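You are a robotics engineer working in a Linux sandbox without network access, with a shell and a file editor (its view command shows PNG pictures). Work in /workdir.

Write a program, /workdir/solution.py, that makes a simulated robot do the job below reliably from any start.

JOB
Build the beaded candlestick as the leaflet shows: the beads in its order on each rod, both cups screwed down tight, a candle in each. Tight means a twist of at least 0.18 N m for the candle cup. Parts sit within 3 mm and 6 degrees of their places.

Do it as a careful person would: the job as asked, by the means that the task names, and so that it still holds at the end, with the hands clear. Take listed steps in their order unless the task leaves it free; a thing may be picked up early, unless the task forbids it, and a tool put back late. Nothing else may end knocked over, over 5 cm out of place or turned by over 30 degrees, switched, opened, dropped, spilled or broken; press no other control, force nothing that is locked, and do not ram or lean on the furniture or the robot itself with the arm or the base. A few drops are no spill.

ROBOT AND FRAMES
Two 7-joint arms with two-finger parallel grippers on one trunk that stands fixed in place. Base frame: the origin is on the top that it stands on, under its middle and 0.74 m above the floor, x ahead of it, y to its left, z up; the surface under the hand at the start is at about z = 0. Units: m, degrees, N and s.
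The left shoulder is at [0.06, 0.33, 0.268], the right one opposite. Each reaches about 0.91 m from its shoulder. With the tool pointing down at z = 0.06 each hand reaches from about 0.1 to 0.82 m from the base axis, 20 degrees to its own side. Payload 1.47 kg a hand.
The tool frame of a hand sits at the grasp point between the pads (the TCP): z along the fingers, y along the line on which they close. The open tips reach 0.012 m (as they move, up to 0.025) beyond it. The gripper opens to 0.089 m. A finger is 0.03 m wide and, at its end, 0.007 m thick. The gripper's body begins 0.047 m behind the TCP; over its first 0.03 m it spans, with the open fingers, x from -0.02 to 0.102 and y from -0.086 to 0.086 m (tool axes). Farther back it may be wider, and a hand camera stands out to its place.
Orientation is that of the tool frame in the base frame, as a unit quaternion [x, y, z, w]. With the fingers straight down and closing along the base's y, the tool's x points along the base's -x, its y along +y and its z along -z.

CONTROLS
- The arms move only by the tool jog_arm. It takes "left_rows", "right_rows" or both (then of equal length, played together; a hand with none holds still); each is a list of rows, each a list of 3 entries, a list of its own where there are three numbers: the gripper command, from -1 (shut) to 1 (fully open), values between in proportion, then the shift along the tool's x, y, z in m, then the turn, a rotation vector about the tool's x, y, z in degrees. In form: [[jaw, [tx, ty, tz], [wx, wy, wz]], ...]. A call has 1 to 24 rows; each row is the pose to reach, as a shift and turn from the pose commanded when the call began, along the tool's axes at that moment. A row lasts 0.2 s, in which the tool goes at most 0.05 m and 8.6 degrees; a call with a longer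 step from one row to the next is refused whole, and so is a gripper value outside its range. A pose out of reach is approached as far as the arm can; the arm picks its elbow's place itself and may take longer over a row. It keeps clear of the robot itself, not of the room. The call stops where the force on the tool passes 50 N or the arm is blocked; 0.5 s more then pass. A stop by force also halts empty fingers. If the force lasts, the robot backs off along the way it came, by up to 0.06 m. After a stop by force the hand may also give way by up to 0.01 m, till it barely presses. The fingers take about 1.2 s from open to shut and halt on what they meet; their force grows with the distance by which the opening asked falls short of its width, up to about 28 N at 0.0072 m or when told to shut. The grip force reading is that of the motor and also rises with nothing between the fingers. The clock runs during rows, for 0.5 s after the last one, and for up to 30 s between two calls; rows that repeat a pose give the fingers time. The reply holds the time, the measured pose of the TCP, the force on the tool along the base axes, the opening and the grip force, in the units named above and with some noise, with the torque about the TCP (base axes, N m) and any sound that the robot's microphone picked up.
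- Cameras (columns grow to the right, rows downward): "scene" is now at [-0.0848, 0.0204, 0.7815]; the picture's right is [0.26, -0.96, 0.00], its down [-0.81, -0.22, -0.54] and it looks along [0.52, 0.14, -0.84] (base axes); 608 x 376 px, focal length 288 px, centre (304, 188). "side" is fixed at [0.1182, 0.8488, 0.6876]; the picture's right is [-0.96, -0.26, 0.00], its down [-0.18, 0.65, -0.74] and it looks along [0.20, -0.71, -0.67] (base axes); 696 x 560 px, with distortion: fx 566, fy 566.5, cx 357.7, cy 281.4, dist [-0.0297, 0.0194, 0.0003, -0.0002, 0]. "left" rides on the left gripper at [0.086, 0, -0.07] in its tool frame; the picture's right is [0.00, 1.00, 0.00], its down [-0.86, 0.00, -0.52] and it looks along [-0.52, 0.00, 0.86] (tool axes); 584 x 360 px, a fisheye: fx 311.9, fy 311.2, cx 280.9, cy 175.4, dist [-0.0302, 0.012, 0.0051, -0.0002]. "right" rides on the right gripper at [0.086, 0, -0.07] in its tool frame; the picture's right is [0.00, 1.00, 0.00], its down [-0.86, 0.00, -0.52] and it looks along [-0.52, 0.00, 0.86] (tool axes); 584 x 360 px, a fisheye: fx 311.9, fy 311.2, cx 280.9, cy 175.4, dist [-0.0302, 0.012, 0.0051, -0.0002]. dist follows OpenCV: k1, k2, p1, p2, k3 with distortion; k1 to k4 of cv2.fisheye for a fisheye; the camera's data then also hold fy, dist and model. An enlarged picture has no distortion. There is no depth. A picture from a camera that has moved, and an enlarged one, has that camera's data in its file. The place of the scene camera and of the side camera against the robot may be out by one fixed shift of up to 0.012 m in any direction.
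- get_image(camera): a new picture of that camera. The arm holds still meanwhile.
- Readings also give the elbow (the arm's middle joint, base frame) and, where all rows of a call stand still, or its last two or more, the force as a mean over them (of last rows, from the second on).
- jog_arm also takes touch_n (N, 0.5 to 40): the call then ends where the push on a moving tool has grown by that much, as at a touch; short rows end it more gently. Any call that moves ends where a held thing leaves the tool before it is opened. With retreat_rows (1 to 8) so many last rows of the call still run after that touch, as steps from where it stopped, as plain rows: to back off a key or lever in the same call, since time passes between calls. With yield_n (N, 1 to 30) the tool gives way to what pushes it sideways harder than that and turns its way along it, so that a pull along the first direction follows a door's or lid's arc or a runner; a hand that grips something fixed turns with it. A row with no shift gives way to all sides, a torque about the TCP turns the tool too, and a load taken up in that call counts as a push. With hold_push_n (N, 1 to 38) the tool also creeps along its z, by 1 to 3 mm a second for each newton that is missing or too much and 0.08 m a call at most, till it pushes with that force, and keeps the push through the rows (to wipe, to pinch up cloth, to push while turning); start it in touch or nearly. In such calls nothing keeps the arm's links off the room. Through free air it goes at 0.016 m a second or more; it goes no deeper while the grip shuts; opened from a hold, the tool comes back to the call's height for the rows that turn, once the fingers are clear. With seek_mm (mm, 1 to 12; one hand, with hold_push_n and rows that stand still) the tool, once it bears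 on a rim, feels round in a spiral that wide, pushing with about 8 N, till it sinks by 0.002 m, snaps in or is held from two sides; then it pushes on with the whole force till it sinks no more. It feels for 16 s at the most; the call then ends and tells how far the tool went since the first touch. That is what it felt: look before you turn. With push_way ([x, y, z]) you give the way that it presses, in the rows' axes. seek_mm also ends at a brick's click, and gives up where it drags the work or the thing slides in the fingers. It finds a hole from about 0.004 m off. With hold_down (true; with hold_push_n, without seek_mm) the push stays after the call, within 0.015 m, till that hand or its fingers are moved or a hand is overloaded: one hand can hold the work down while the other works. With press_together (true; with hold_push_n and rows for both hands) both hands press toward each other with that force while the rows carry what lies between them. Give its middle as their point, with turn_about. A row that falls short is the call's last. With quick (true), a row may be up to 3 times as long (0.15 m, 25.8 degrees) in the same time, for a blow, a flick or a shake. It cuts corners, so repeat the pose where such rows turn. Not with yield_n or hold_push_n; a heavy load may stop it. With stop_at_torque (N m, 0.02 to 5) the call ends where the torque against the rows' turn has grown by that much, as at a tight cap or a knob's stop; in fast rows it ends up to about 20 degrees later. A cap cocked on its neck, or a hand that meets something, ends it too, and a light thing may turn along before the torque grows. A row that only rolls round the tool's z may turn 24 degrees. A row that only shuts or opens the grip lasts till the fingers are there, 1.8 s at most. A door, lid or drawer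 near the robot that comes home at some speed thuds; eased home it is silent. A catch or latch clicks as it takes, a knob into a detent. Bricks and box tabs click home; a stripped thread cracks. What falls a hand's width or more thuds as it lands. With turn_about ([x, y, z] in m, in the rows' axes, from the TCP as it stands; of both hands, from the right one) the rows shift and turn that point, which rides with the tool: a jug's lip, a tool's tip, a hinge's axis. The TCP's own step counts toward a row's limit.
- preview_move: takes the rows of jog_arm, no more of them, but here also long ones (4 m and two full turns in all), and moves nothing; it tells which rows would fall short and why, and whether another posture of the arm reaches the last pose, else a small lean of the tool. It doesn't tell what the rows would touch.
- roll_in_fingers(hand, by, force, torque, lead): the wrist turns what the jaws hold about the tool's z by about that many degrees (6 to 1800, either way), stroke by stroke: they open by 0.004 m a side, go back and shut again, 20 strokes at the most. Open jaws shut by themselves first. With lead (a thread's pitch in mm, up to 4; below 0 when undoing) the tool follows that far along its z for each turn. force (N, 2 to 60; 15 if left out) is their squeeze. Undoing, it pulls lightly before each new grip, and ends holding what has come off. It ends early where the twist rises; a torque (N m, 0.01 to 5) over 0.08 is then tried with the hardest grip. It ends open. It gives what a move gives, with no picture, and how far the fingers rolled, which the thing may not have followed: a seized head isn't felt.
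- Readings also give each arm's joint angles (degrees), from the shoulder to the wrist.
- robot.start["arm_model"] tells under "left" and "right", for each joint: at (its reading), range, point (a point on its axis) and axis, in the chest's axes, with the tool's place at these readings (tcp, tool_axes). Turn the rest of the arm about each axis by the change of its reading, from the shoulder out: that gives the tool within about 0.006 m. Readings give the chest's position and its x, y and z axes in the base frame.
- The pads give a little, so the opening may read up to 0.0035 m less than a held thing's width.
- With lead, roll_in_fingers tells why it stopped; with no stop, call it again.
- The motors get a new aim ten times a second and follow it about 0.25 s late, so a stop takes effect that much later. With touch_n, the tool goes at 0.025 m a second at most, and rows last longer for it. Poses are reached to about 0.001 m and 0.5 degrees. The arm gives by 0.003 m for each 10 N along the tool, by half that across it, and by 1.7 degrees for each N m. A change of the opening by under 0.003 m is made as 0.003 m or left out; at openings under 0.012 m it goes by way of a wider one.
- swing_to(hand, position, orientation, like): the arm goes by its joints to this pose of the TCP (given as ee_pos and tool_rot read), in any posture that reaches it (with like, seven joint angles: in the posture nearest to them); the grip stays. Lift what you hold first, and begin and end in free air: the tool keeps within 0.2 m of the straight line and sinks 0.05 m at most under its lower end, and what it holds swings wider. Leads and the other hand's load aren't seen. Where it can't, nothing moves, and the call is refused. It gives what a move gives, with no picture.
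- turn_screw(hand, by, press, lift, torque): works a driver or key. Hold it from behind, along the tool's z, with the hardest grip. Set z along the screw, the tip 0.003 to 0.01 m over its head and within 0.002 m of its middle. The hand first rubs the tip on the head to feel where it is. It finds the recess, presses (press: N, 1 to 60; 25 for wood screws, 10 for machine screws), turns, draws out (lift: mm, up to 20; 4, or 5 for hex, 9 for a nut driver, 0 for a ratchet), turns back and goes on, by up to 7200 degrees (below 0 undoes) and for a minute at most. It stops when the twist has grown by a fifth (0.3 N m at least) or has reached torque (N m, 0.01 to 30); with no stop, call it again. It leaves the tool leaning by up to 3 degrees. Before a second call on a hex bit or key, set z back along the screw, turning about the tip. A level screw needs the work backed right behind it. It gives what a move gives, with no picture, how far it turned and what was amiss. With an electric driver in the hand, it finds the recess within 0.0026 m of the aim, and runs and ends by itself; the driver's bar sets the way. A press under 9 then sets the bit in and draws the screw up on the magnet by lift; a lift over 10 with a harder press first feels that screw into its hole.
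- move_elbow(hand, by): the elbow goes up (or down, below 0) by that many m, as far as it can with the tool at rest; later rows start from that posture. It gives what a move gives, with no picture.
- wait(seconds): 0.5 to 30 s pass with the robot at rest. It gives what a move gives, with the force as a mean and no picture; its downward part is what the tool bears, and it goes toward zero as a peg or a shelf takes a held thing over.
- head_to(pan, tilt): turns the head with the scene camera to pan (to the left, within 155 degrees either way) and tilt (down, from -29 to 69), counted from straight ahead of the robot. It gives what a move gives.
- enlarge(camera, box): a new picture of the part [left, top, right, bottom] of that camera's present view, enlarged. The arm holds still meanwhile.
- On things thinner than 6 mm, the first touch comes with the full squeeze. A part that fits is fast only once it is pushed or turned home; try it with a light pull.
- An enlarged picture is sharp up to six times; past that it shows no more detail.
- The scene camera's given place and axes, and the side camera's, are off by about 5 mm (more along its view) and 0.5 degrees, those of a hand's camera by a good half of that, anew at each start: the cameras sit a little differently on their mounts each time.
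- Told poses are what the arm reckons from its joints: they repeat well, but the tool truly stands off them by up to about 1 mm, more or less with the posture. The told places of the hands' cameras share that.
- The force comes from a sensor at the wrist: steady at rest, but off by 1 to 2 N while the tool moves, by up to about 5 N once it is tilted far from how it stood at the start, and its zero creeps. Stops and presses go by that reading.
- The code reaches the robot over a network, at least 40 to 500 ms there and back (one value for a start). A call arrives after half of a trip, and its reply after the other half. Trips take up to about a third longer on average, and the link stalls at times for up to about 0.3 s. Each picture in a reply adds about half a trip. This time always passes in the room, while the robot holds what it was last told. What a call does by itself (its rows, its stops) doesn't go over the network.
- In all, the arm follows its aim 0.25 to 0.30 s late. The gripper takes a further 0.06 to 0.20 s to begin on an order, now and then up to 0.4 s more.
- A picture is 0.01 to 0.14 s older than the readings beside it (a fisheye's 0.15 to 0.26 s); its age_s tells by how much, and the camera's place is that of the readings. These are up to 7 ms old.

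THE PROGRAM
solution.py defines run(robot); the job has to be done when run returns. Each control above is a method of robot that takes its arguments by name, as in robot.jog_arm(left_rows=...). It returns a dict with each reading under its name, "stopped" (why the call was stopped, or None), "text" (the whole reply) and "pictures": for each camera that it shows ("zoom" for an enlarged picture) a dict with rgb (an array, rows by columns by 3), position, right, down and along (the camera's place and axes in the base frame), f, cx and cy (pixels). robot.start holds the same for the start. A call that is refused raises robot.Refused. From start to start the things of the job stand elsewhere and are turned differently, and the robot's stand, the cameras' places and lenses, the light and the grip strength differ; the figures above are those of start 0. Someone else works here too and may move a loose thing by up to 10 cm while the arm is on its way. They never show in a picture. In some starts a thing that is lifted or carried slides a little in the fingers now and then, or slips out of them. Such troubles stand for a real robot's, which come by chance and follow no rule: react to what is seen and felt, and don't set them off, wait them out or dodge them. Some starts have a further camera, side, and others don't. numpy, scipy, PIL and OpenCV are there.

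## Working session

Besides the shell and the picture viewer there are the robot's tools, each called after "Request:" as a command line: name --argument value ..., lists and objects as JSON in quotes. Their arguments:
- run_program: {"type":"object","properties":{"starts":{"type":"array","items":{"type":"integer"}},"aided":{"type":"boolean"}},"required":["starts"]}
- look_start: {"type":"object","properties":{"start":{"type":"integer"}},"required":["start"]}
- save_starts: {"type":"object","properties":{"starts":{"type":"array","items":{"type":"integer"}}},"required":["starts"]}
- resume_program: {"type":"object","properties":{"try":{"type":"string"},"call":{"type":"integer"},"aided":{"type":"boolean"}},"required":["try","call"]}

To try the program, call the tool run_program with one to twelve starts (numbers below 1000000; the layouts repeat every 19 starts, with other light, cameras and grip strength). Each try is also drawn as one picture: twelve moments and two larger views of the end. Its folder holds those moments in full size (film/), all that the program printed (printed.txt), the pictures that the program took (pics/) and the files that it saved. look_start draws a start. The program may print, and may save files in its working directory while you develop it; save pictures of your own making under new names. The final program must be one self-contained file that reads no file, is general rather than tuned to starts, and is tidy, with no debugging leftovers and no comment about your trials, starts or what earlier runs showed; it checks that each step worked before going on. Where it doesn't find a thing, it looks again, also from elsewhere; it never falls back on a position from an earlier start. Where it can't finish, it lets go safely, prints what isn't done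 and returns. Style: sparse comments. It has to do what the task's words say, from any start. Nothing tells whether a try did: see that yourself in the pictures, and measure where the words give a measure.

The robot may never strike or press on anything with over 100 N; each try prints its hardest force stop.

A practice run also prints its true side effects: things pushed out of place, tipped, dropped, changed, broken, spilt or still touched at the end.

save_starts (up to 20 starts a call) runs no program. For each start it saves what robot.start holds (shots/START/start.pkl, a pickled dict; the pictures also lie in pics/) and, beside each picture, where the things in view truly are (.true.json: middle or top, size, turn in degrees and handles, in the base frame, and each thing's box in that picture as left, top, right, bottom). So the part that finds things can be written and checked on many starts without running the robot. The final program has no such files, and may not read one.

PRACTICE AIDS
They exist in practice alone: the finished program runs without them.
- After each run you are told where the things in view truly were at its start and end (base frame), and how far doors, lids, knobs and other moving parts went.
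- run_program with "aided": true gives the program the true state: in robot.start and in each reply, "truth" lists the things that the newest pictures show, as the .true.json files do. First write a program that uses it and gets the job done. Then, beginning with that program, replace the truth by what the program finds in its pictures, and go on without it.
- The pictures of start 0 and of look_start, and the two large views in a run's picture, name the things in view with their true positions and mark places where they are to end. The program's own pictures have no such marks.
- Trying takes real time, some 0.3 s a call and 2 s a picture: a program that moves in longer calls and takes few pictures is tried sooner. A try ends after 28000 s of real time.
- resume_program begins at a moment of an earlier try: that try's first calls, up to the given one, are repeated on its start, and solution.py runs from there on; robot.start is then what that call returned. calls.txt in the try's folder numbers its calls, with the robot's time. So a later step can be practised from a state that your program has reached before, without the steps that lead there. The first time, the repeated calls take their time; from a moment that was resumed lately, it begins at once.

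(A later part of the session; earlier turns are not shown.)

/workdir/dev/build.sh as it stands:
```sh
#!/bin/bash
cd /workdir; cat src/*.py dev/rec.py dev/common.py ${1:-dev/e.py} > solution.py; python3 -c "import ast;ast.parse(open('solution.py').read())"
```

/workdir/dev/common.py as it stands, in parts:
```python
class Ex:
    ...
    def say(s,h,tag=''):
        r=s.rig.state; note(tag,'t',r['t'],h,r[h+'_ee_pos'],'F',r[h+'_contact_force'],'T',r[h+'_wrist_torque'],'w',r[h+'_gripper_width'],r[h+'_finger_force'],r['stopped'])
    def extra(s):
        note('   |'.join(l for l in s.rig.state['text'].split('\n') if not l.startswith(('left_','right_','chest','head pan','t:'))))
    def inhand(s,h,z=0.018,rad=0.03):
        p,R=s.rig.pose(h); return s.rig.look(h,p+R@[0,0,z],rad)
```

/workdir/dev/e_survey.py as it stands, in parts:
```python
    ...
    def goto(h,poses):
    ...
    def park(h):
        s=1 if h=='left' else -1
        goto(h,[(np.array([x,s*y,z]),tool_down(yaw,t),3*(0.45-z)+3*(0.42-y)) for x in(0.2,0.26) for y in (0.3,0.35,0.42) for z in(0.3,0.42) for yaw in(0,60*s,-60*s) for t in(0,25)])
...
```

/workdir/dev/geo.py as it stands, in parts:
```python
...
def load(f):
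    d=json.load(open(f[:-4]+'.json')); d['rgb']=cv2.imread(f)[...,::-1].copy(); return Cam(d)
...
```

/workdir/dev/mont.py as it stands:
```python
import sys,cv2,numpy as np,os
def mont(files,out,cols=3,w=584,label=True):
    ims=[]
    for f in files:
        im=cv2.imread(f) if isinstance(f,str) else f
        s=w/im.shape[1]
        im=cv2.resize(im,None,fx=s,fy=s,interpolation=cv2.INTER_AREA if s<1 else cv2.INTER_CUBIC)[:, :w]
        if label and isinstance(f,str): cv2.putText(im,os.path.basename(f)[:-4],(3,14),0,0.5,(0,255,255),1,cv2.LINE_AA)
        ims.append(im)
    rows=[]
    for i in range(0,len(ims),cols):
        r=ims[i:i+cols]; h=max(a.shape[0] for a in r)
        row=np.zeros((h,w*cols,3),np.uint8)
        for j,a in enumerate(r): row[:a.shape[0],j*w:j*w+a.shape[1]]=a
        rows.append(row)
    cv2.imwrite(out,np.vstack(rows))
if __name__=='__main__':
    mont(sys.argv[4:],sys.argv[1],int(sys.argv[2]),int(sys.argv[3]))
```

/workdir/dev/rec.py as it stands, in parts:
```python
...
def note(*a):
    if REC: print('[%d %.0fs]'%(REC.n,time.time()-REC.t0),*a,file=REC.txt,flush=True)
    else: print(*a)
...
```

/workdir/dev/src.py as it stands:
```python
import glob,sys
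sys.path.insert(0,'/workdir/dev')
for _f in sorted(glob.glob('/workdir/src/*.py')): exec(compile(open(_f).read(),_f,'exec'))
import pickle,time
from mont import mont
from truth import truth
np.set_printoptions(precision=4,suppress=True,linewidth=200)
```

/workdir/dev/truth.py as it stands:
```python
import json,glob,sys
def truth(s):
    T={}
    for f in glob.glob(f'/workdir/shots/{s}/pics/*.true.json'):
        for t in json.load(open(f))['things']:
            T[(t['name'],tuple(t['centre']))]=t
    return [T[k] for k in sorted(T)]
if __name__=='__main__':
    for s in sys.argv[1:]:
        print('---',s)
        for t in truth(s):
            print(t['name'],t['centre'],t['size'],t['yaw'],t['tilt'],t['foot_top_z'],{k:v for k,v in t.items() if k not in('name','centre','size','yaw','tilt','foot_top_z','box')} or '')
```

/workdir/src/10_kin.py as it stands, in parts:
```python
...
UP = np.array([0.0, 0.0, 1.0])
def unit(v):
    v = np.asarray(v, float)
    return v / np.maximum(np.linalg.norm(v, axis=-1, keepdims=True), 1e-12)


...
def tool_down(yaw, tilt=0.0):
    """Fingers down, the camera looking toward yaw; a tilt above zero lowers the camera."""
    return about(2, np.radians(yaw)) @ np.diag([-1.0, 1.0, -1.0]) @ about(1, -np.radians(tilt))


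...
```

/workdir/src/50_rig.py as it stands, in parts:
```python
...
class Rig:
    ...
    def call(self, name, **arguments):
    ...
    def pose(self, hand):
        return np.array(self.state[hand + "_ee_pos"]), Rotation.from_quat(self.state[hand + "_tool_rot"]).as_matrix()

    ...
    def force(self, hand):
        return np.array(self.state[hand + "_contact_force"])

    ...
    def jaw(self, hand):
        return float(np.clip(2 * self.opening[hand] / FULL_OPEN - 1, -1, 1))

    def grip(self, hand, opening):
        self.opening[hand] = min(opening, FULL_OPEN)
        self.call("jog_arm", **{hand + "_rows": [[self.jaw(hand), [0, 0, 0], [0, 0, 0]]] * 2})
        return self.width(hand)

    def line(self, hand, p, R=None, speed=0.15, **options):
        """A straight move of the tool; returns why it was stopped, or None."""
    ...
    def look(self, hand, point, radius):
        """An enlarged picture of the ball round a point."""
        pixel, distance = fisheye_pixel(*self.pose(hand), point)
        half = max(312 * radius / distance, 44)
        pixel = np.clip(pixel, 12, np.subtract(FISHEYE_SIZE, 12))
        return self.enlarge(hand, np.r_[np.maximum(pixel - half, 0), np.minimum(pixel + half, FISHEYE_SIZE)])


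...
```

Request:
resume_program --try "010_start0" --call 125

```text
start 0: the program ran to its end; ended at 444 s after 19 calls; force stops 0; side effects: none; picture: runs/011_start0/film.png
truly, at the start (base frame, m): candlestick base middle [0.345, 0.081, 0.086], turned -11.0 degrees; spacer bead middle [0.335, 0.394, 0.015], turned -90.0 degrees; round bead middle [0.31, -0.084, 0.021], turned 176.0 degrees; disc bead middle [0.282, 0.374, 0.006], turned -123.0 degrees; barrel bead middle [0.308, -0.03, 0.023], turned -108.0 degrees; disc bead middle [0.47, 0.341, 0.015], turned 117.0 degrees; round bead middle [0.438, -0.062, 0.021], turned 83.0 degrees; small bead middle [0.455, 0.28, 0.019], turned -90.0 degrees; spacer bead middle [0.418, -0.193, 0.015], turned -84.0 degrees; drip dish middle [0.324, 0.508, 0.014], turned -54.0 degrees; beeswax candle middle [0.471, 0.442, 0.047], turned -79.0 degrees; spacer bead middle [0.324, 0.32, 0.015], turned 2.0 degrees; barrel bead middle [0.367, -0.11, 0.023], turned 93.0 degrees; disc bead middle [0.437, 0.396, 0.015], turned 20.0 degrees; small bead middle [0.352, 0.218, 0.01], turned 21.0 degrees; round bead middle [0.428, 0.182, 0.012], turned 80.0 degrees
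truly, at the end (base frame, m): candlestick base middle [0.42, 0.027, 0.086], turned 122.0 degrees; spacer bead middle [0.393, 0.07, 0.023], turned 36.0 degrees; round bead middle [0.255, -0.143, 0.021], turned -177.0 degrees; disc bead middle [0.287, 0.374, 0.006], turned -126.0 degrees; barrel bead middle [0.246, -0.09, 0.023], turned -101.0 degrees; disc bead middle [0.47, 0.341, 0.015], turned 117.0 degrees; round bead middle [0.379, -0.105, 0.021], turned 90.0 degrees; small bead middle [0.455, 0.28, 0.019], turned -90.0 degrees; spacer bead middle [0.392, 0.069, 0.106], turned 51.0 degrees; drip dish middle [0.324, 0.508, 0.014], turned -54.0 degrees; beeswax candle middle [0.471, 0.442, 0.047], turned -79.0 degrees; spacer bead middle [0.324, 0.32, 0.015], turned 2.0 degrees; barrel bead middle [0.393, 0.069, 0.043], turned -126.0 degrees; disc bead middle [0.437, 0.396, 0.015], turned 20.0 degrees; small bead middle [0.393, 0.069, 0.066], turned 152.0 degrees; round bead middle [0.393, 0.069, 0.088], turned -147.0 degrees
```

```bash
cd /workdir; cat runs/011_start0/log.txt; cd runs/011_start0/pics; python3 /workdir/dev/mont.py /workdir/view/m1.png 6 300 *_zoom.png; tail -8 ../calls.txt
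```

```text
[4 6s]  t 243.4 right [0.3944, 0.0715, 0.1748] F [0.4, 0.0, -2.9] T [0.05, -0.02, 0.01] w 0.0273 28.3 None
[5 40s]  t 285.4 right [0.3946, 0.0711, 0.173] F [-0.2, -0.1, 0.0] T [0.02, -0.02, 0.0] w 0.0411 0.0 None
[5 40s] fingers rolled: 720.0   |strokes: 5
[8 76s]  t 337.6 right [0.3952, 0.0705, 0.1709] F [0.0, -0.1, -0.1] T [0.01, -0.01, 0.0] w 0.0411 0.0 None
[8 76s] fingers rolled: 720.0   |strokes: 6
[11 119s] stopped roll_in_fingers the twist at the wrist rose to the torque asked for
[11 119s]  t 398.7 right [0.3934, 0.0694, 0.1695] F [-0.2, -0.2, 0.0] T [0.03, -0.03, 0.01] w 0.0411 0.1 the twist at the wrist rose to the torque asked for
[11 119s] fingers rolled: 691.0   |strokes: 7   |stopped: the twist at the wrist rose to the torque asked for
[14 149s] stopped roll_in_fingers the twist at the wrist rose to the torque asked for
[14 149s]  t 427.8 right [0.3933, 0.0702, 0.1697] F [-0.1, -0.1, 0.0] T [0.02, 0.0, 0.01] w 0.0408 0.1 the twist at the wrist rose to the torque asked for
[14 149s] fingers rolled: 133.0   |strokes: 4   |stopped: the twist at the wrist rose to the torque asked for
[17 165s] stopped roll_in_fingers the twist at the wrist rose to the torque asked for
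[17 165s]  t 443.7 right [0.3941, 0.0708, 0.1699] F [-0.2, -0.1, -0.2] T [0.03, -0.02, 0.01] w 0.0408 0.2 the twist at the wrist rose to the torque asked for
[17 165s] fingers rolled: 60.0   |strokes: 2   |stopped: the twist at the wrist rose to the torque asked for
137 398.7 s enlarge
138 398.9 s enlarge
139 427.8 s roll_in_fingers
140 427.8 s enlarge
141 428.0 s enlarge
142 443.7 s roll_in_fingers
143 443.8 s enlarge
144 443.9 s enlarge
```

View /workdir/view/m1.png

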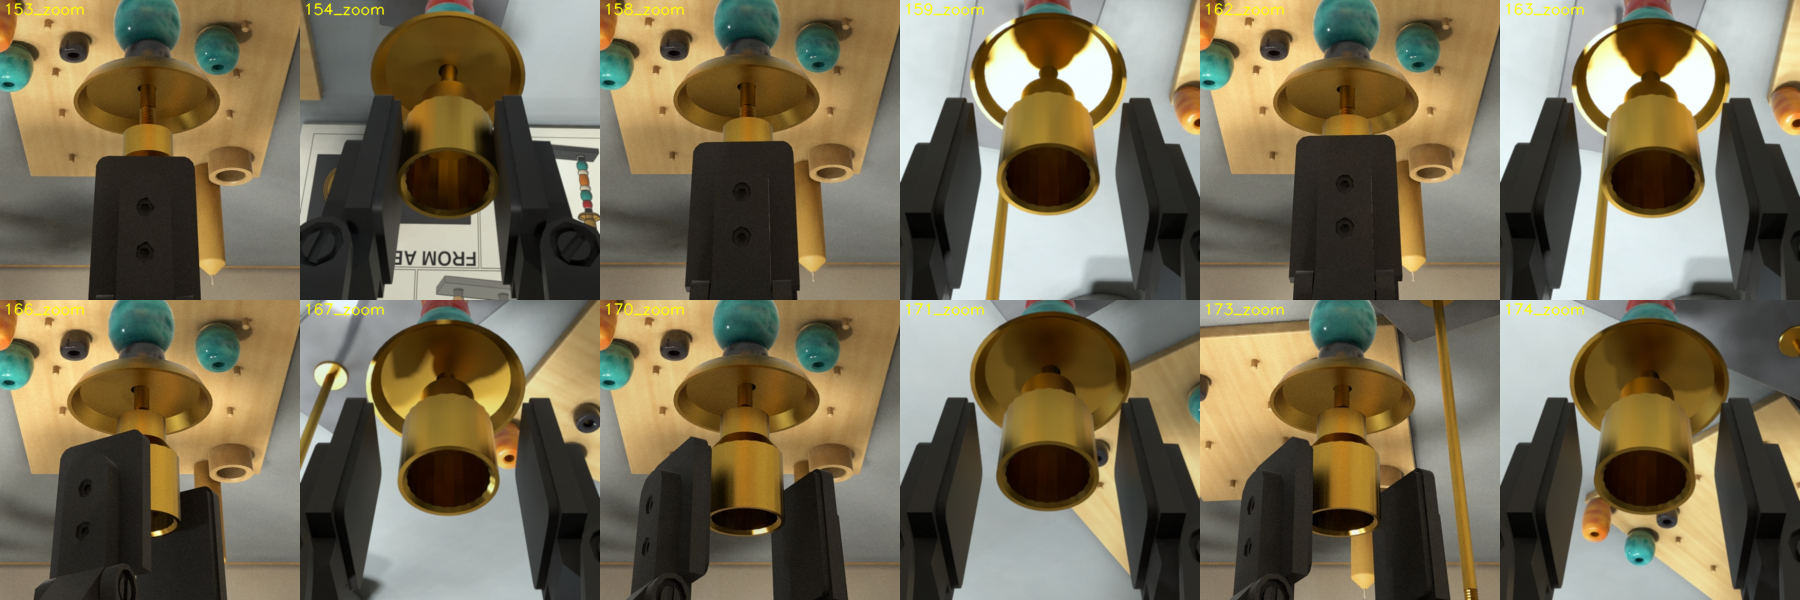

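View /workdir/runs/011_start0/film.png

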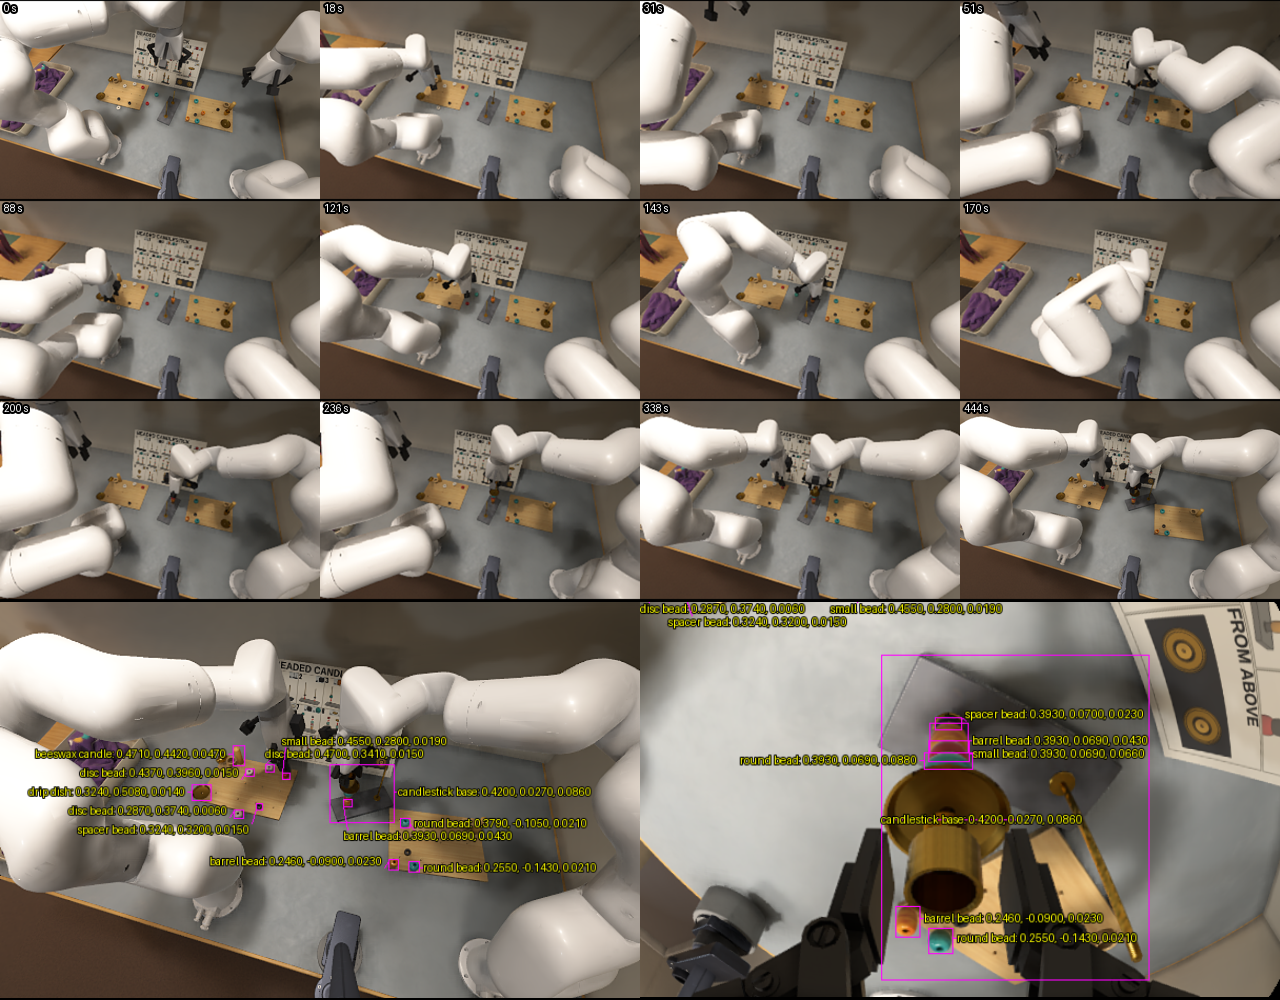

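```bash
cd /workdir
cat > dev/e.py <<'EOF'
def run(robot):
    T,S=np.array([0.2985,0.0908,0.172]),np.array([0.396,0.0715,0.136])
    x=Ex(robot,things=[(*r[:2],z,0.008) for r in(T,S) for z in np.arange(0.02,r[2],0.008)]+[(0.471,0.442,0.06,0.03)]); rig=x.rig
    rig.opening['right']=0
    def jog(h,rows,**k):
        rig.call('jog_arm',**{h+'_rows':[[rig.jaw(h),a,b] for a,b in rows]},**k); rig.aim[h]=rig.pose(h); x.say(h)
    x.goto('left',[(S+[0,d,0.03+e],tool_down(-90,t),0) for d in(0.13,0.16) for e in (0,0.03) for t in (-30,-10,10)])
    def see():
        rig.look('left',S,0.05); x.inhand('right',0.025,0.04)
    rig.call('wait',seconds=0.5); x.say('right')
    note('pull')
    jog('right',[([0,0,-0.001],[0,0,0])]*3); jog('right',[([0,0,-0.001],[0,0,0])]*3); see()
    jog('right',[([0,0,0.002],[0,0,0])]*3)
    note('release'); rig.grip('right',0.04); rig.call('wait',seconds=1); see()
    # hold base: press on plate
    way=unit((T-S)*[1,1,0]); side=np.cross(UP,way)
    rig.grip('left',0.0)
    spot=(T+S)/2*[1,1,0]+[0,0,0.014]+way*0.075
    c=[]
    for yaw in range(0,360,15):
        for t in(-30,-45):
            R=tool_down(yaw,t); 
            if R[:,2]@way<-0.25 and R[1,2]<-0.3: c.append((spot+[0,0,0.03]-R[:,2]*0.025,R,0))
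    x.goto('left',c); x.say('left')
    p,R=rig.aim['left']; note(R)
    rig.line('left',p-[0,0,0.03],touch_n=3); x.say('left')
    jog('left',[([0,0,0],[0,0,0])]*8,hold_push_n=15,hold_down=True,push_way=(R.T@[0,0,-1]).tolist()); x.extra()
    for i in range(3):
        r=rig.call('roll_in_fingers',hand='right',by=1080,lead=1.0,torque=0.3,force=15); x.say('right'); x.extra(); x.say('left'); note(rig.state['right_joint angles']); x.inhand('right',0.025,0.04)
        if r['stopped']: break
    rig.aim['right']=rig.pose('right'); rig.grip('right',0); x.say('right')
    note('tighten by jog')
    for i in range(6): jog('right',[([0,0,0],[0,0,1.5]),([0,0,0],[0,0,1.5]),([0,0,0],[0,0,1.5])])
    rig.grip('right',0.04); x.say('right'); rig.grip('right',0); x.say('right')
    note('loosen')
    for i in range(8): jog('right',[([0,0,0],[0,0,-1.5]),([0,0,0],[0,0,-1.5]),([0,0,0],[0,0,-1.5])])
    rig.grip('right',0.04)
EOF
dev/build.sh
```

```text
(no output)
```

Request:
resume_program --try "010_start0" --call 125

```text
start 0: the program ran to its end; ended at 452 s after 44 calls; force stops 0; side effects: candles base is still touched; picture: runs/012_start0/film.png
truly, at the start (base frame, m): candlestick base middle [0.345, 0.081, 0.086], turned -11.0 degrees; spacer bead middle [0.335, 0.394, 0.015], turned -90.0 degrees; round bead middle [0.31, -0.084, 0.021], turned 176.0 degrees; disc bead middle [0.282, 0.374, 0.006], turned -123.0 degrees; barrel bead middle [0.308, -0.03, 0.023], turned -108.0 degrees; disc bead middle [0.47, 0.341, 0.015], turned 117.0 degrees; round bead middle [0.438, -0.062, 0.021], turned 83.0 degrees; small bead middle [0.455, 0.28, 0.019], turned -90.0 degrees; spacer bead middle [0.418, -0.193, 0.015], turned -84.0 degrees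; drip dish middle [0.324, 0.508, 0.014], turned -54.0 degrees; beeswax candle middle [0.471, 0.442, 0.047], turned -79.0 degrees; spacer bead middle [0.324, 0.32, 0.015], turned 2.0 degrees; barrel bead middle [0.367, -0.11, 0.023], turned 93.0 degrees; disc bead middle [0.437, 0.396, 0.015], turned 20.0 degrees; small bead middle [0.352, 0.218, 0.01], turned 21.0 degrees; round bead middle [0.428, 0.182, 0.012], turned 80.0 degrees
truly, at the end (base frame, m): candlestick base middle [0.347, 0.08, 0.086], turned -11.0 degrees; spacer bead middle [0.396, 0.07, 0.023], turned -98.0 degrees; round bead middle [0.31, -0.084, 0.021], turned 176.0 degrees; disc bead middle [0.287, 0.374, 0.006], turned -126.0 degrees; barrel bead middle [0.308, -0.03, 0.023], turned -108.0 degrees; disc bead middle [0.47, 0.341, 0.015], turned 117.0 degrees; round bead middle [0.438, -0.062, 0.021], turned 83.0 degrees; small bead middle [0.455, 0.28, 0.019], turned -90.0 degrees; spacer bead middle [0.396, 0.071, 0.106], turned -83.0 degrees; drip dish middle [0.324, 0.508, 0.014], turned -54.0 degrees; beeswax candle middle [0.471, 0.442, 0.047], turned -79.0 degrees; spacer bead middle [0.324, 0.32, 0.015], turned 2.0 degrees; barrel bead middle [0.395, 0.071, 0.043], turned 100.0 degrees; disc bead middle [0.437, 0.396, 0.015], turned 20.0 degrees; small bead middle [0.395, 0.07, 0.066], turned 19.0 degrees; round bead middle [0.395, 0.07, 0.088], turned 80.0 degrees
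```

```bash
cd /workdir; cat runs/012_start0/log.txt; cd runs/012_start0/pics; python3 /workdir/dev/mont.py /workdir/view/m1.png 6 300 *_zoom.png; tail -8 ../calls.txt
```

```text
[2 4s]  t 243.1 right [0.3944, 0.0716, 0.1748] F [0.7, -0.4, -2.9] T [0.04, -0.01, 0.0] w 0.0273 27.8 None
[2 4s] pull
[3 6s]  t 244.3 right [0.3944, 0.072, 0.1767] F [-0.2, -0.6, -0.8] T [0.0, 0.0, 0.0] w 0.0273 27.9 None
[4 7s]  t 245.5 right [0.3944, 0.072, 0.1775] F [0.0, -0.1, -0.8] T [0.02, 0.02, 0.0] w 0.0273 28.1 None
[7 10s]  t 247.0 right [0.3945, 0.0717, 0.1758] F [0.0, -0.1, -0.9] T [0.02, 0.02, 0.01] w 0.0273 27.7 None
[7 10s] release
[12 15s] no clear way for the arm
[18 20s]  t 266.7 left [0.2614, 0.108, 0.0617] F [-0.3, 0.1, 0.1] T [-0.07, -0.03, 0.03] w 0.0 22.5 None
[18 20s] [[ 0.5    -0.7071  0.5   ]
 [-0.5    -0.7071 -0.5   ]
 [ 0.7071  0.     -0.7071]]
[19 21s] stopped jog_arm stopped in row 2 (left hand): the force on the tool changed by as much as was asked; the commanded pose now li
[19 21s]  t 268.4 left [0.2615, 0.108, 0.043] F [-0.6, 0.4, 1.6] T [-0.1, -0.03, 0.0] w 0.0 22.8 stopped in row 2 (left hand): the force on the tool changed by as much as was asked; the commanded pose now lies on the row's line, as far along as the tool got
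[20 24s]  t 270.6 left [0.2614, 0.108, 0.0429] F [-1.9, 2.2, 13.0] T [-0.09, -0.05, 0.01] w 0.0 22.0 None
[20 24s] left joints allow a turn about the tool's z of: [350.0, -90.0]
[21 111s]  t 337.1 right [0.3953, 0.0711, 0.174] F [-0.1, -0.1, -0.3] T [0.02, -0.01, 0.0] w 0.0411 0.2 None
[21 111s] fingers rolled: 1080.0   |strokes: 7
[21 111s]  t 337.1 left [0.2617, 0.1078, 0.0429] F [-1.1, 1.7, 12.9] T [-0.09, -0.06, -0.01] w 0.0 21.7 None
[21 111s] [42.8, 13.5, 8.0, 109.2, -2.4, 58.0, 47.8]
[23 203s]  t 403.2 right [0.3955, 0.0711, 0.1715] F [-0.2, -0.1, -0.1] T [0.01, -0.04, 0.01] w 0.0411 0.1 None
[23 203s] fingers rolled: 1010.0   |strokes: 7
[23 203s]  t 403.2 left [0.2618, 0.1078, 0.0429] F [-1.4, 0.3, 15.6] T [-0.13, -0.06, 0.0] w 0.0 22.2 None
[23 203s] [45.8, 13.6, 4.7, 109.6, -1.5, 57.3, 157.5]
[25 240s] stopped roll_in_fingers the twist at the wrist rose to the torque asked for
[25 240s]  t 428.6 right [0.3947, 0.0715, 0.1713] F [-0.3, -0.1, 0.0] T [0.02, -0.04, 0.01] w 0.0408 0.0 the twist at the wrist rose to the torque asked for
[25 240s] fingers rolled: 132.0   |strokes: 3   |stopped: the twist at the wrist rose to the torque asked for
[25 240s]  t 428.6 left [0.2619, 0.1077, 0.0429] F [-1.4, 0.3, 15.5] T [-0.14, -0.08, 0.0] w 0.0 22.4 the twist at the wrist rose to the torque asked for
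[25 240s] [37.0, 13.9, 14.5, 109.6, -4.7, 57.5, 70.8]
[27 243s]  t 430.3 right [0.3947, 0.0715, 0.1714] F [-0.1, -0.1, 0.1] T [0.0, -0.01, 0.02] w 0.0268 27.8 None
[27 243s] tighten by jog
[28 245s]  t 431.6 right [0.3946, 0.0715, 0.1714] F [-0.2, -0.7, -0.1] T [0.09, -0.02, 0.42] w 0.0268 28.1 None
[29 247s]  t 432.8 right [0.3947, 0.0715, 0.1714] F [0.3, -0.5, -0.1] T [0.06, 0.0, 0.36] w 0.0268 28.4 None
[30 249s]  t 434.0 right [0.3945, 0.0716, 0.1714] F [-0.2, -0.1, -0.1] T [0.04, 0.01, 0.31] w 0.0268 27.6 None
[31 250s]  t 435.2 right [0.3946, 0.0716, 0.1714] F [0.2, -0.2, -0.2] T [0.04, 0.0, 0.28] w 0.0273 28.3 None
[32 252s]  t 436.4 right [0.3944, 0.0717, 0.1714] F [0.0, -0.2, -0.1] T [0.03, 0.02, 0.28] w 0.0273 27.7 None
[33 254s]  t 437.7 right [0.3945, 0.0717, 0.1714] F [0.1, -0.5, -0.1] T [0.07, -0.02, 0.28] w 0.0273 28.1 None
[34 256s]  t 439.1 right [0.3945, 0.0718, 0.1714] F [0.0, -0.1, -0.2] T [0.03, 0.0, 0.01] w 0.0403 0.1 None
[35 258s]  t 440.6 right [0.3945, 0.0719, 0.1715] F [0.0, 0.2, -0.1] T [0.03, -0.01, 0.01] w 0.0273 27.6 None
[35 258s] loosen
[36 259s]  t 441.8 right [0.3946, 0.0717, 0.1714] F [0.0, -0.3, -0.1] T [0.05, -0.03, -0.19] w 0.0273 28.1 None
[37 261s]  t 443.0 right [0.3946, 0.0717, 0.1714] F [-0.5, -0.3, -0.2] T [0.04, -0.09, -0.14] w 0.0273 27.8 None
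[38 263s]  t 444.2 right [0.3946, 0.0716, 0.1714] F [-0.3, -0.5, -0.1] T [0.06, -0.07, -0.15] w 0.0273 28.7 None
[39 264s]  t 445.4 right [0.3946, 0.0716, 0.1714] F [-0.5, -0.4, -0.1] T [0.07, -0.08, -0.11] w 0.0268 27.7 None
[40 266s]  t 446.6 right [0.3947, 0.0715, 0.1714] F [-0.2, -0.5, 0.0] T [0.05, -0.03, -0.11] w 0.0268 27.7 None
[41 268s]  t 447.8 right [0.3947, 0.0715, 0.1714] F [0.0, -0.7, -0.1] T [0.15, -0.04, -0.02] w 0.0268 27.3 None
[42 270s]  t 449.0 right [0.3947, 0.0714, 0.1714] F [-0.4, -0.8, -0.1] T [0.08, -0.03, -0.03] w 0.0265 27.6 None
[43 272s]  t 450.2 right [0.3948, 0.0714, 0.1714] F [0.2, -0.3, 0.1] T [0.03, -0.04, -0.23] w 0.0265 28.0 None
162 443.0 s jog_arm
163 444.2 s jog_arm
164 445.4 s jog_arm
165 446.6 s jog_arm
166 447.8 s jog_arm
167 449.0 s jog_arm
168 450.2 s jog_arm
169 451.6 s jog_arm
```

View /workdir/view/m1.png

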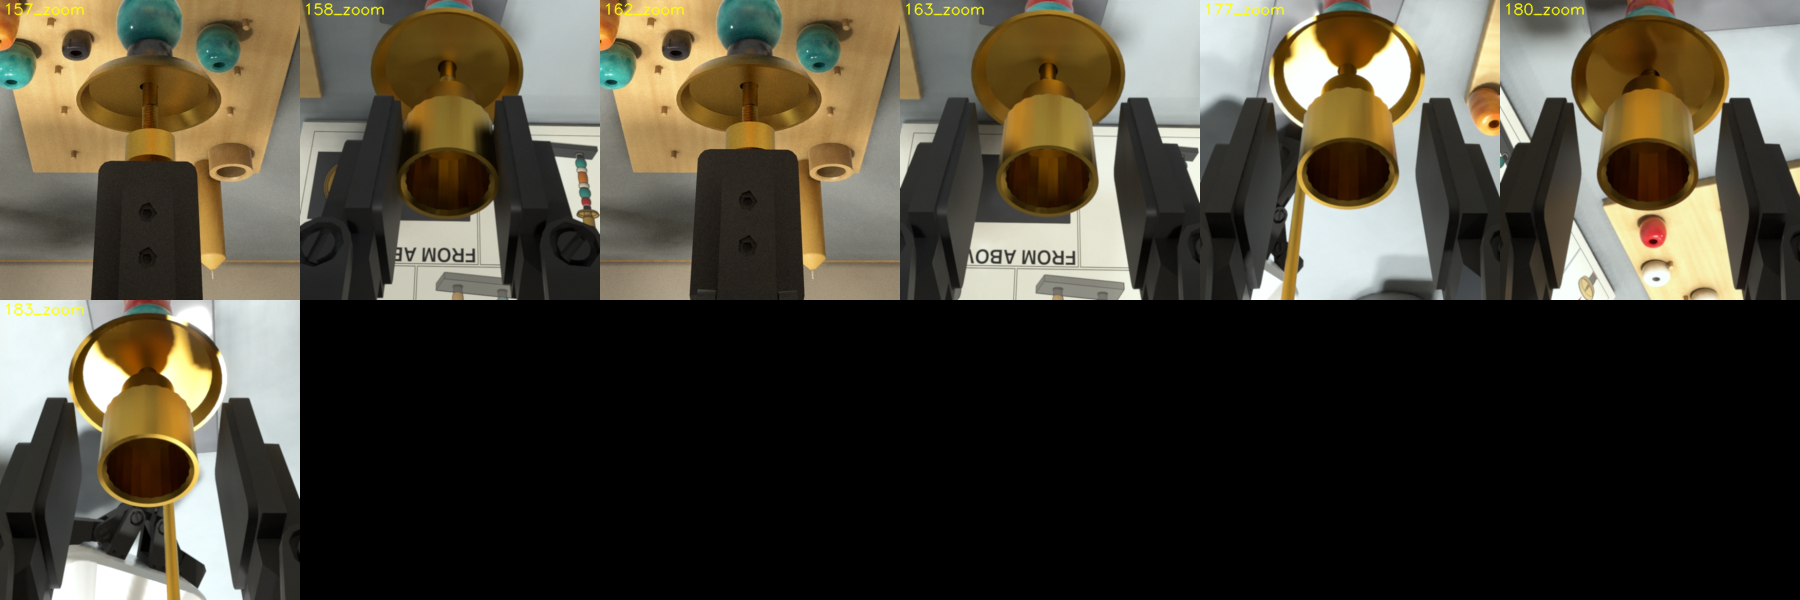

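```bash
cd /workdir
cat > dev/e.py <<'EOF'
def run(robot):
    T,S=np.array([0.2985,0.0908,0.172]),np.array([0.3950,0.0712,0.166])
    x=Ex(robot,things=[(*r[:2],z,0.008) for r in(T,S) for z in np.arange(0.02,r[2],0.008)]+[(0.471,0.442,0.06,0.03)]); rig=x.rig
    rig.opening['left']=0
    def jog(h,rows,**k):
        rig.call('jog_arm',**{h+'_rows':[[rig.jaw(h),a,b] for a,b in rows]},**k); rig.aim[h]=rig.pose(h); x.say(h)
    rig.line('right',rig.pose('right')[0]+[0,0,0.08])
    p,R=rig.pose('left'); rig.line('left',p-R[:,2]*0.1); x.park('left')
    h='right'; c=np.array([0.4455,-0.2625]); R=tool_down(0)
    rig.grip(h,0.035); x.goto(h,[([*c,0.16],R,0)]); rig.look(h,np.r_[c,0.05],0.05)
    rig.line(h,np.r_[c,0.075]); x.inhand(h,0.02,0.04); rig.grip(h,0); x.say(h); rig.line(h,np.r_[c,0.26]); x.inhand(h,0.03,0.05)
    u=0.075-0.009
    x.goto(h,[(S+[0,0,u+0.03],R,0)]); x.inhand(h,0.06,0.05)
    x.goto('left',[(S+[0,d,0.03+e],tool_down(-90,t),0) for d in(0.13,0.16) for e in (0,0.03) for t in (-30,-10,10)])
    rig.line(h,S+[0,0,u+0.004]); x.inhand(h,0.06,0.03); rig.look('left',S,0.05)
    note(rig.line(h,S+[0,0,u-0.03],touch_n=3)); x.say(h); x.inhand(h,0.06,0.03); rig.look('left',S,0.05)
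    for i in range(8):
        jog(h,[([0,0,0.002],[0,0,0])]*3); x.extra()
        if rig.force(h)[2]>16: break
    rig.look('left',S,0.05)
    for i in range(5): jog(h,[([0,0,-0.002],[0,0,0])]*3)
    note(rig.line(h,S+[0,0,u-0.03],touch_n=6)); x.say(h);
    rig.grip(h,0.035); rig.line(h,S+[0,0,0.14]); rig.look('left',S,0.06); rig.look(h,S,0.05)
EOF
dev/build.sh
```

```text
(no output)
```

Request:
resume_program --try "012_start0" --call 169

```text
start 0: the program crashed; ended at 459 s after 6 calls; force stops 0; side effects: none; picture: runs/013_start0/film.png
truly, at the start (base frame, m): candlestick base middle [0.345, 0.081, 0.086], turned -11.0 degrees; spacer bead middle [0.335, 0.394, 0.015], turned -90.0 degrees; round bead middle [0.31, -0.084, 0.021], turned 176.0 degrees; disc bead middle [0.282, 0.374, 0.006], turned -123.0 degrees; barrel bead middle [0.308, -0.03, 0.023], turned -108.0 degrees; disc bead middle [0.47, 0.341, 0.015], turned 117.0 degrees; round bead middle [0.438, -0.062, 0.021], turned 83.0 degrees; small bead middle [0.455, 0.28, 0.019], turned -90.0 degrees; spacer bead middle [0.418, -0.193, 0.015], turned -84.0 degrees; drip dish middle [0.324, 0.508, 0.014], turned -54.0 degrees; beeswax candle middle [0.471, 0.442, 0.047], turned -79.0 degrees; spacer bead middle [0.324, 0.32, 0.015], turned 2.0 degrees; barrel bead middle [0.367, -0.11, 0.023], turned 93.0 degrees; disc bead middle [0.437, 0.396, 0.015], turned 20.0 degrees; small bead middle [0.352, 0.218, 0.01], turned 21.0 degrees; round bead middle [0.428, 0.182, 0.012], turned 80.0 degrees
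truly, at the end (base frame, m): candlestick base middle [0.347, 0.08, 0.086], turned -11.0 degrees; spacer bead middle [0.396, 0.07, 0.023], turned -98.0 degrees; round bead middle [0.31, -0.084, 0.021], turned 176.0 degrees; disc bead middle [0.287, 0.374, 0.006], turned -126.0 degrees; barrel bead middle [0.308, -0.03, 0.023], turned -108.0 degrees; disc bead middle [0.47, 0.341, 0.015], turned 117.0 degrees; round bead middle [0.438, -0.062, 0.021], turned 83.0 degrees; small bead middle [0.455, 0.28, 0.019], turned -90.0 degrees; drip dish middle [0.324, 0.508, 0.014], turned -54.0 degrees; beeswax candle middle [0.471, 0.442, 0.047], turned -79.0 degrees; spacer bead middle [0.324, 0.32, 0.015], turned 2.0 degrees; barrel bead middle [0.395, 0.071, 0.043], turned 100.0 degrees; disc bead middle [0.437, 0.396, 0.015], turned 20.0 degrees; small bead middle [0.395, 0.07, 0.066], turned 19.0 degrees; round bead middle [0.395, 0.07, 0.088], turned 80.0 degrees; spacer bead middle [0.35, -0.07, 0.015], turned -159.0 degrees
Traceback (most recent call last):
  File "solution.py", line 768, in run
    p,R=rig.pose('left'); rig.line('left',p-R[:,2]*0.1); x.park('left')
                                                         ~~~~~~^^^^^^^^
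  File "solution.py", line 754, in park
    s.goto(h,[(np.array([x,g*y,z]),tool_down(yaw,t),3*(0.45-z)+3*(0.42-y)) for x in(0.2,0.26) for y in (0.3,0.35,0.42) for z in(0.3,0.42) for yaw in(0,60*g,-60*g) for t in(0,25)])
    ~~~~~~^^^^^^^^^^^^^^^^^^^^^^^^^^^^^^^^^^^^^^^^^^^^^^^^^^^^^^^^^^^^^^^^^^^^^^^^^^^^^^^^^^^^^^^^^^^^^^^^^^^^^^^^^^^^^^^^^^^^^^^^^^^^^^^^^^^^^^^^^^^^^^^^^^^^^^^^^^^^^^^^^^^^^^^^^
  File "solution.py", line 751, in goto
    note('FAILED goto',h,len(c)); raise Trouble('goto')
                                  ^^^^^^^^^^^^^^^^^^^^^
<run_path>.Trouble: goto
```

```bash
cd /workdir; cat runs/013_start0/log.txt | cut -c1-200; cd runs/013_start0/pics; python3 /workdir/dev/mont.py /workdir/view/m1.png 6 300 *_zoom.png
```

```text
[3 5s] the swing went astray: None
[4 6s] REFUSED swing_to it found no way there; nothing moved
[4 6s] swing_to was refused: it found no way there; nothing moved
[5 6s] REFUSED swing_to it found no way there; nothing moved
[5 6s] swing_to was refused: it found no way there; nothing moved
[6 6s] REFUSED swing_to it found no way there; nothing moved
[6 6s] swing_to was refused: it found no way there; nothing moved
[6 6s] FAILED goto left 70bash: cd: runs/013_start0/pics: No such file or directory
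[ WARN:0@0.011] global loadsave.cpp:275 findDecoder imread_('*_zoom.png'): can't open/read file: check file path/integrity
Traceback (most recent call last):
  File "/workdir/dev/mont.py", line 18, in <module>
    mont(sys.argv[4:],sys.argv[1],int(sys.argv[2]),int(sys.argv[3]))
    ~~~~^^^^^^^^^^^^^^^^^^^^^^^^^^^^^^^^^^^^^^^^^^^^^^^^^^^^^^^^^^^^
  File "/workdir/dev/mont.py", line 6, in mont
    s=w/im.shape[1]
        ^^^^^^^^
AttributeError: 'NoneType' object has no attribute 'shape'
```

```bash
cd /workdir; cat >> dev/src.py <<'EOF'
def calls(run):
    out=[]
    with open(f'/workdir/runs/{run}/calls.pkl','rb') as f:
        while True:
            try: out.append(pickle.load(f))
            except EOFError: return out
def decode(p):
    p=dict(p); p['rgb']=cv2.imdecode(np.frombuffer(p['rgb'],np.uint8),1)[...,::-1].copy(); return p
EOF
cat > dev/t.py <<'EOF'
from src import *
for run in ('013_start0','012_start0','008_start16'):
  print(run); prev=None
  for i,(n,k,r) in enumerate(calls(run)):
    if n=='swing_to':
        h=k['hand']
        print(i,h,'from',prev[h+'_joint angles'],'\n   like',np.round(k['like'],1),np.round(k['position'],3),'\n   got ',r.get(h+'_joint angles',r.get('refused')),r.get(h+'_ee_pos'),round(r.get('t',0)-prev['t'],1))
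    if 'left_ee_pos' in r: prev=r
    if run[:3]=='008' and i>7: break
EOF
python3 dev/t.py
```

```text
013_start0
3 left from [89.8, -44.6, -82.5, 179.9, -157.1, 30.8, 107.0] 
   like [ 91.  -89.4 -67.2 176.7 -99.8   3.5 140.4] [0.173 0.031 0.379] 
   got  [46.6, -42.1, -26.4, 176.1, -78.3, -55.9, 143.1] [0.1732, 0.0304, 0.3796] 4.1
4 left from [46.6, -42.1, -26.4, 176.1, -78.3, -55.9, 143.1] 
   like [ 53.6 -88.1 -11.1 173.2 -67.5 -23.7 122.9] [0.115 0.081 0.543] 
   got  it found no way there; nothing moved None -458.2
5 left from [46.6, -42.1, -26.4, 176.1, -78.3, -55.9, 143.1] 
   like [ 29.  -71.5 -20.  175.3 -69.7 -27.5 120.1] [0.282 0.116 0.463] 
   got  it found no way there; nothing moved None -458.2
6 left from [46.6, -42.1, -26.4, 176.1, -78.3, -55.9, 143.1] 
   like [ 43.8 -76.2 -23.4 169.6 -66.7 -24.3 124. ] [0.243 0.115 0.539] 
   got  it found no way there; nothing moved None -458.2
012_start0
1 left from [-45.1, -46.7, 10.0, 121.6, 7.4, 104.4, 143.5] 
   like [ -1.1 -23.2  11.3 145.3  17.1  57.   90. ] [0.396 0.231 0.196] 
   got  [-1.2, -23.1, 11.2, 145.2, 17.2, 57.2, 90.0] [0.3954, 0.2315, 0.196] 1.9
13 left from [-1.2, -23.0, 11.2, 145.2, 17.3, 57.0, 89.7] 
   like [ 12.4 -35.3 -11.3 160.2 -43.8  49.9  90.9] [0.383 0.4   0.184] 
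   got  [11.8, -35.3, -10.6, 160.4, -43.6, 49.6, 90.9] [0.3824, 0.4, 0.1844] 4.1
14 left from [11.8, -35.3, -10.6, 160.4, -43.6, 49.6, 90.9] 
   like [  26.1  -47.6  -33.9  175.3 -105.    42.8   92. ] [0.397 0.393 0.167] 
   got  [24.6, -46.8, -32.7, 175.0, -104.7, 41.3, 92.3] [0.3977, 0.3928, 0.167] 2.0
15 left from [24.6, -46.8, -32.7, 175.0, -104.7, 41.3, 92.3] 
   like [  42.4  -66.9  -37.   159.5 -115.2   -3.6   79. ] [0.38  0.187 0.434] 
   got  [44.1, -68.3, -38.1, 160.6, -112.0, -1.4, 74.7] [0.3807, 0.1865, 0.4343] 1.7
16 left from [44.1, -68.3, -38.1, 160.6, -112.0, -1.4, 74.7] 
   like [  58.7  -86.1  -40.1  143.8 -125.5  -50.    66. ] [0.143 0.237 0.588] 
   got  [43.7, -74.1, -42.2, 146.2, -112.0, -65.0, 54.0] [0.1429, 0.2374, 0.5886] 2.0
17 left from [43.7, -74.1, -42.2, 146.2, -112.0, -65.0, 54.0] 
   like [  77.5  -28.8  -42.5  160.5 -121.4  -68.8   85. ] [0.032 0.079 0.324] 
   got  [74.2, -27.0, -39.9, 160.9, -120.3, -70.7, 83.1] [0.0319, 0.079, 0.323] 1.7
18 left from [74.2, -27.0, -39.9, 160.9, -120.3, -70.7, 83.1] 
   like [  93.5  -43.5  -79.8  177.3 -152.3   30.9  108. ] [0.261 0.108 0.062] 
   got  [93.8, -43.9, -80.7, 177.2, -152.7, 30.8, 107.4] [0.2614, 0.108, 0.0617] 2.8
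008_start16
4 right from [45.2, -14.0, -6.7, 118.0, -1.7, 75.9, -140.9] 
   like [  72.    -7.   -14.6  121.9  -30.3   96.5 -144.1] [ 0.335 -0.137  0.268] 
   got  [69.2, -7.3, -11.9, 122.2, -30.2, 96.2, -144.2] [0.3346, -0.1372, 0.2676] 3.1
5 right from [69.2, -7.3, -11.9, 122.2, -30.2, 96.2, -144.2] 
   like [  98.9   -0.1  -22.5  125.7  -59.   117.2 -147.3] [ 0.334 -0.126  0.344] 
   got  [76.5, -0.1, -0.2, 125.6, -58.9, 117.1, -147.1] [0.3342, -0.1265, 0.3441] 1.3
6 right from [76.5, -0.1, -0.2, 125.6, -58.9, 117.1, -147.1] 
   like [   4.5  -13.4   39.9  137.5   -3.4   98.2 -130.9] [ 0.22  -0.213  0.196] 
   got  [6.8, -12.9, 37.7, 137.5, -3.8, 98.2, -130.5] [0.2205, -0.2136, 0.1961] 2.3
7 right from [6.8, -12.9, 37.7, 137.5, -3.8, 98.2, -130.5] 
   like [  -0.6  -70.7   11.1  134.7  -12.3  104.  -120. ] [ 0.2  -0.35  0.42] 
   got  [-0.1, -70.5, 11.0, 134.7, -12.4, 104.2, -119.7] [0.1998, -0.3499, 0.4201] 2.1
8 left from [72.4, -37.9, -40.8, 122.5, -23.7, 88.1, -141.1] 
   like [  26.3  -38.9  -67.5  116.4   -9.1   98.4 -120. ] [0.274 0.568 0.295] 
   got  [26.5, -39.1, -67.4, 116.4, -9.2, 98.2, -119.6] [0.2752, 0.5673, 0.2951] 2.7
```

```bash
cd /workdir
python3 - <<'EOF'
s=open('/workdir/dev/e.py').read()
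s=s.replace("    p,R=rig.pose('left'); rig.line('left',p-R[:,2]*0.1); x.park('left')\n","    p,R=rig.pose('left'); rig.line('left',p+[0,0,0.01])\n")
s=s.replace("    x.goto('left',[(S+[0,d,0.03+e],tool_down(-90,t),0) for d in(0.13,0.16) for e in (0,0.03) for t in (-30,-10,10)])\n","")
s=s.replace("; rig.look('left',S,0.05)","").replace("    rig.look('left',S,0.05)\n","    x.inhand(h,0.05,0.03)\n").replace(" rig.look('left',S,0.06);","")
s=s.replace("x.goto(h,[(S+[0,0,u+0.03],R,0)])","R=tool_down(120); x.goto(h,[(S+[0,0,u+0.03],R,0)])")
open('/workdir/dev/e.py','w').write(s)
EOF
dev/build.sh
```

```text
(no output)
```

Request:
resume_program --try "012_start0" --call 169

```text
start 0: the program ran to its end; ended at 494 s after 32 calls; force stops 0; side effects: none; picture: runs/014_start0/film.png
truly, at the start (base frame, m): candlestick base middle [0.345, 0.081, 0.086], turned -11.0 degrees; spacer bead middle [0.335, 0.394, 0.015], turned -90.0 degrees; round bead middle [0.31, -0.084, 0.021], turned 176.0 degrees; disc bead middle [0.282, 0.374, 0.006], turned -123.0 degrees; barrel bead middle [0.308, -0.03, 0.023], turned -108.0 degrees; disc bead middle [0.47, 0.341, 0.015], turned 117.0 degrees; round bead middle [0.438, -0.062, 0.021], turned 83.0 degrees; small bead middle [0.455, 0.28, 0.019], turned -90.0 degrees; spacer bead middle [0.418, -0.193, 0.015], turned -84.0 degrees; drip dish middle [0.324, 0.508, 0.014], turned -54.0 degrees; beeswax candle middle [0.471, 0.442, 0.047], turned -79.0 degrees; spacer bead middle [0.324, 0.32, 0.015], turned 2.0 degrees; barrel bead middle [0.367, -0.11, 0.023], turned 93.0 degrees; disc bead middle [0.437, 0.396, 0.015], turned 20.0 degrees; small bead middle [0.352, 0.218, 0.01], turned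 21.0 degrees; round bead middle [0.428, 0.182, 0.012], turned 80.0 degrees
truly, at the end (base frame, m): candlestick base middle [0.347, 0.08, 0.086], turned -11.0 degrees; spacer bead middle [0.396, 0.07, 0.023], turned -98.0 degrees; round bead middle [0.31, -0.084, 0.021], turned 176.0 degrees; disc bead middle [0.287, 0.374, 0.006], turned -126.0 degrees; barrel bead middle [0.308, -0.03, 0.023], turned -108.0 degrees; disc bead middle [0.47, 0.341, 0.015], turned 117.0 degrees; round bead middle [0.438, -0.062, 0.021], turned 83.0 degrees; small bead middle [0.455, 0.28, 0.019], turned -90.0 degrees; spacer bead middle [0.396, 0.071, 0.106], turned -82.0 degrees; drip dish middle [0.324, 0.508, 0.014], turned -54.0 degrees; beeswax candle middle [0.471, 0.442, 0.047], turned -79.0 degrees; spacer bead middle [0.324, 0.32, 0.015], turned 2.0 degrees; barrel bead middle [0.396, 0.071, 0.043], turned 100.0 degrees; disc bead middle [0.437, 0.396, 0.015], turned 20.0 degrees; small bead middle [0.396, 0.071, 0.066], turned 19.0 degrees; round bead middle [0.396, 0.071, 0.088], turned 80.0 degrees
```

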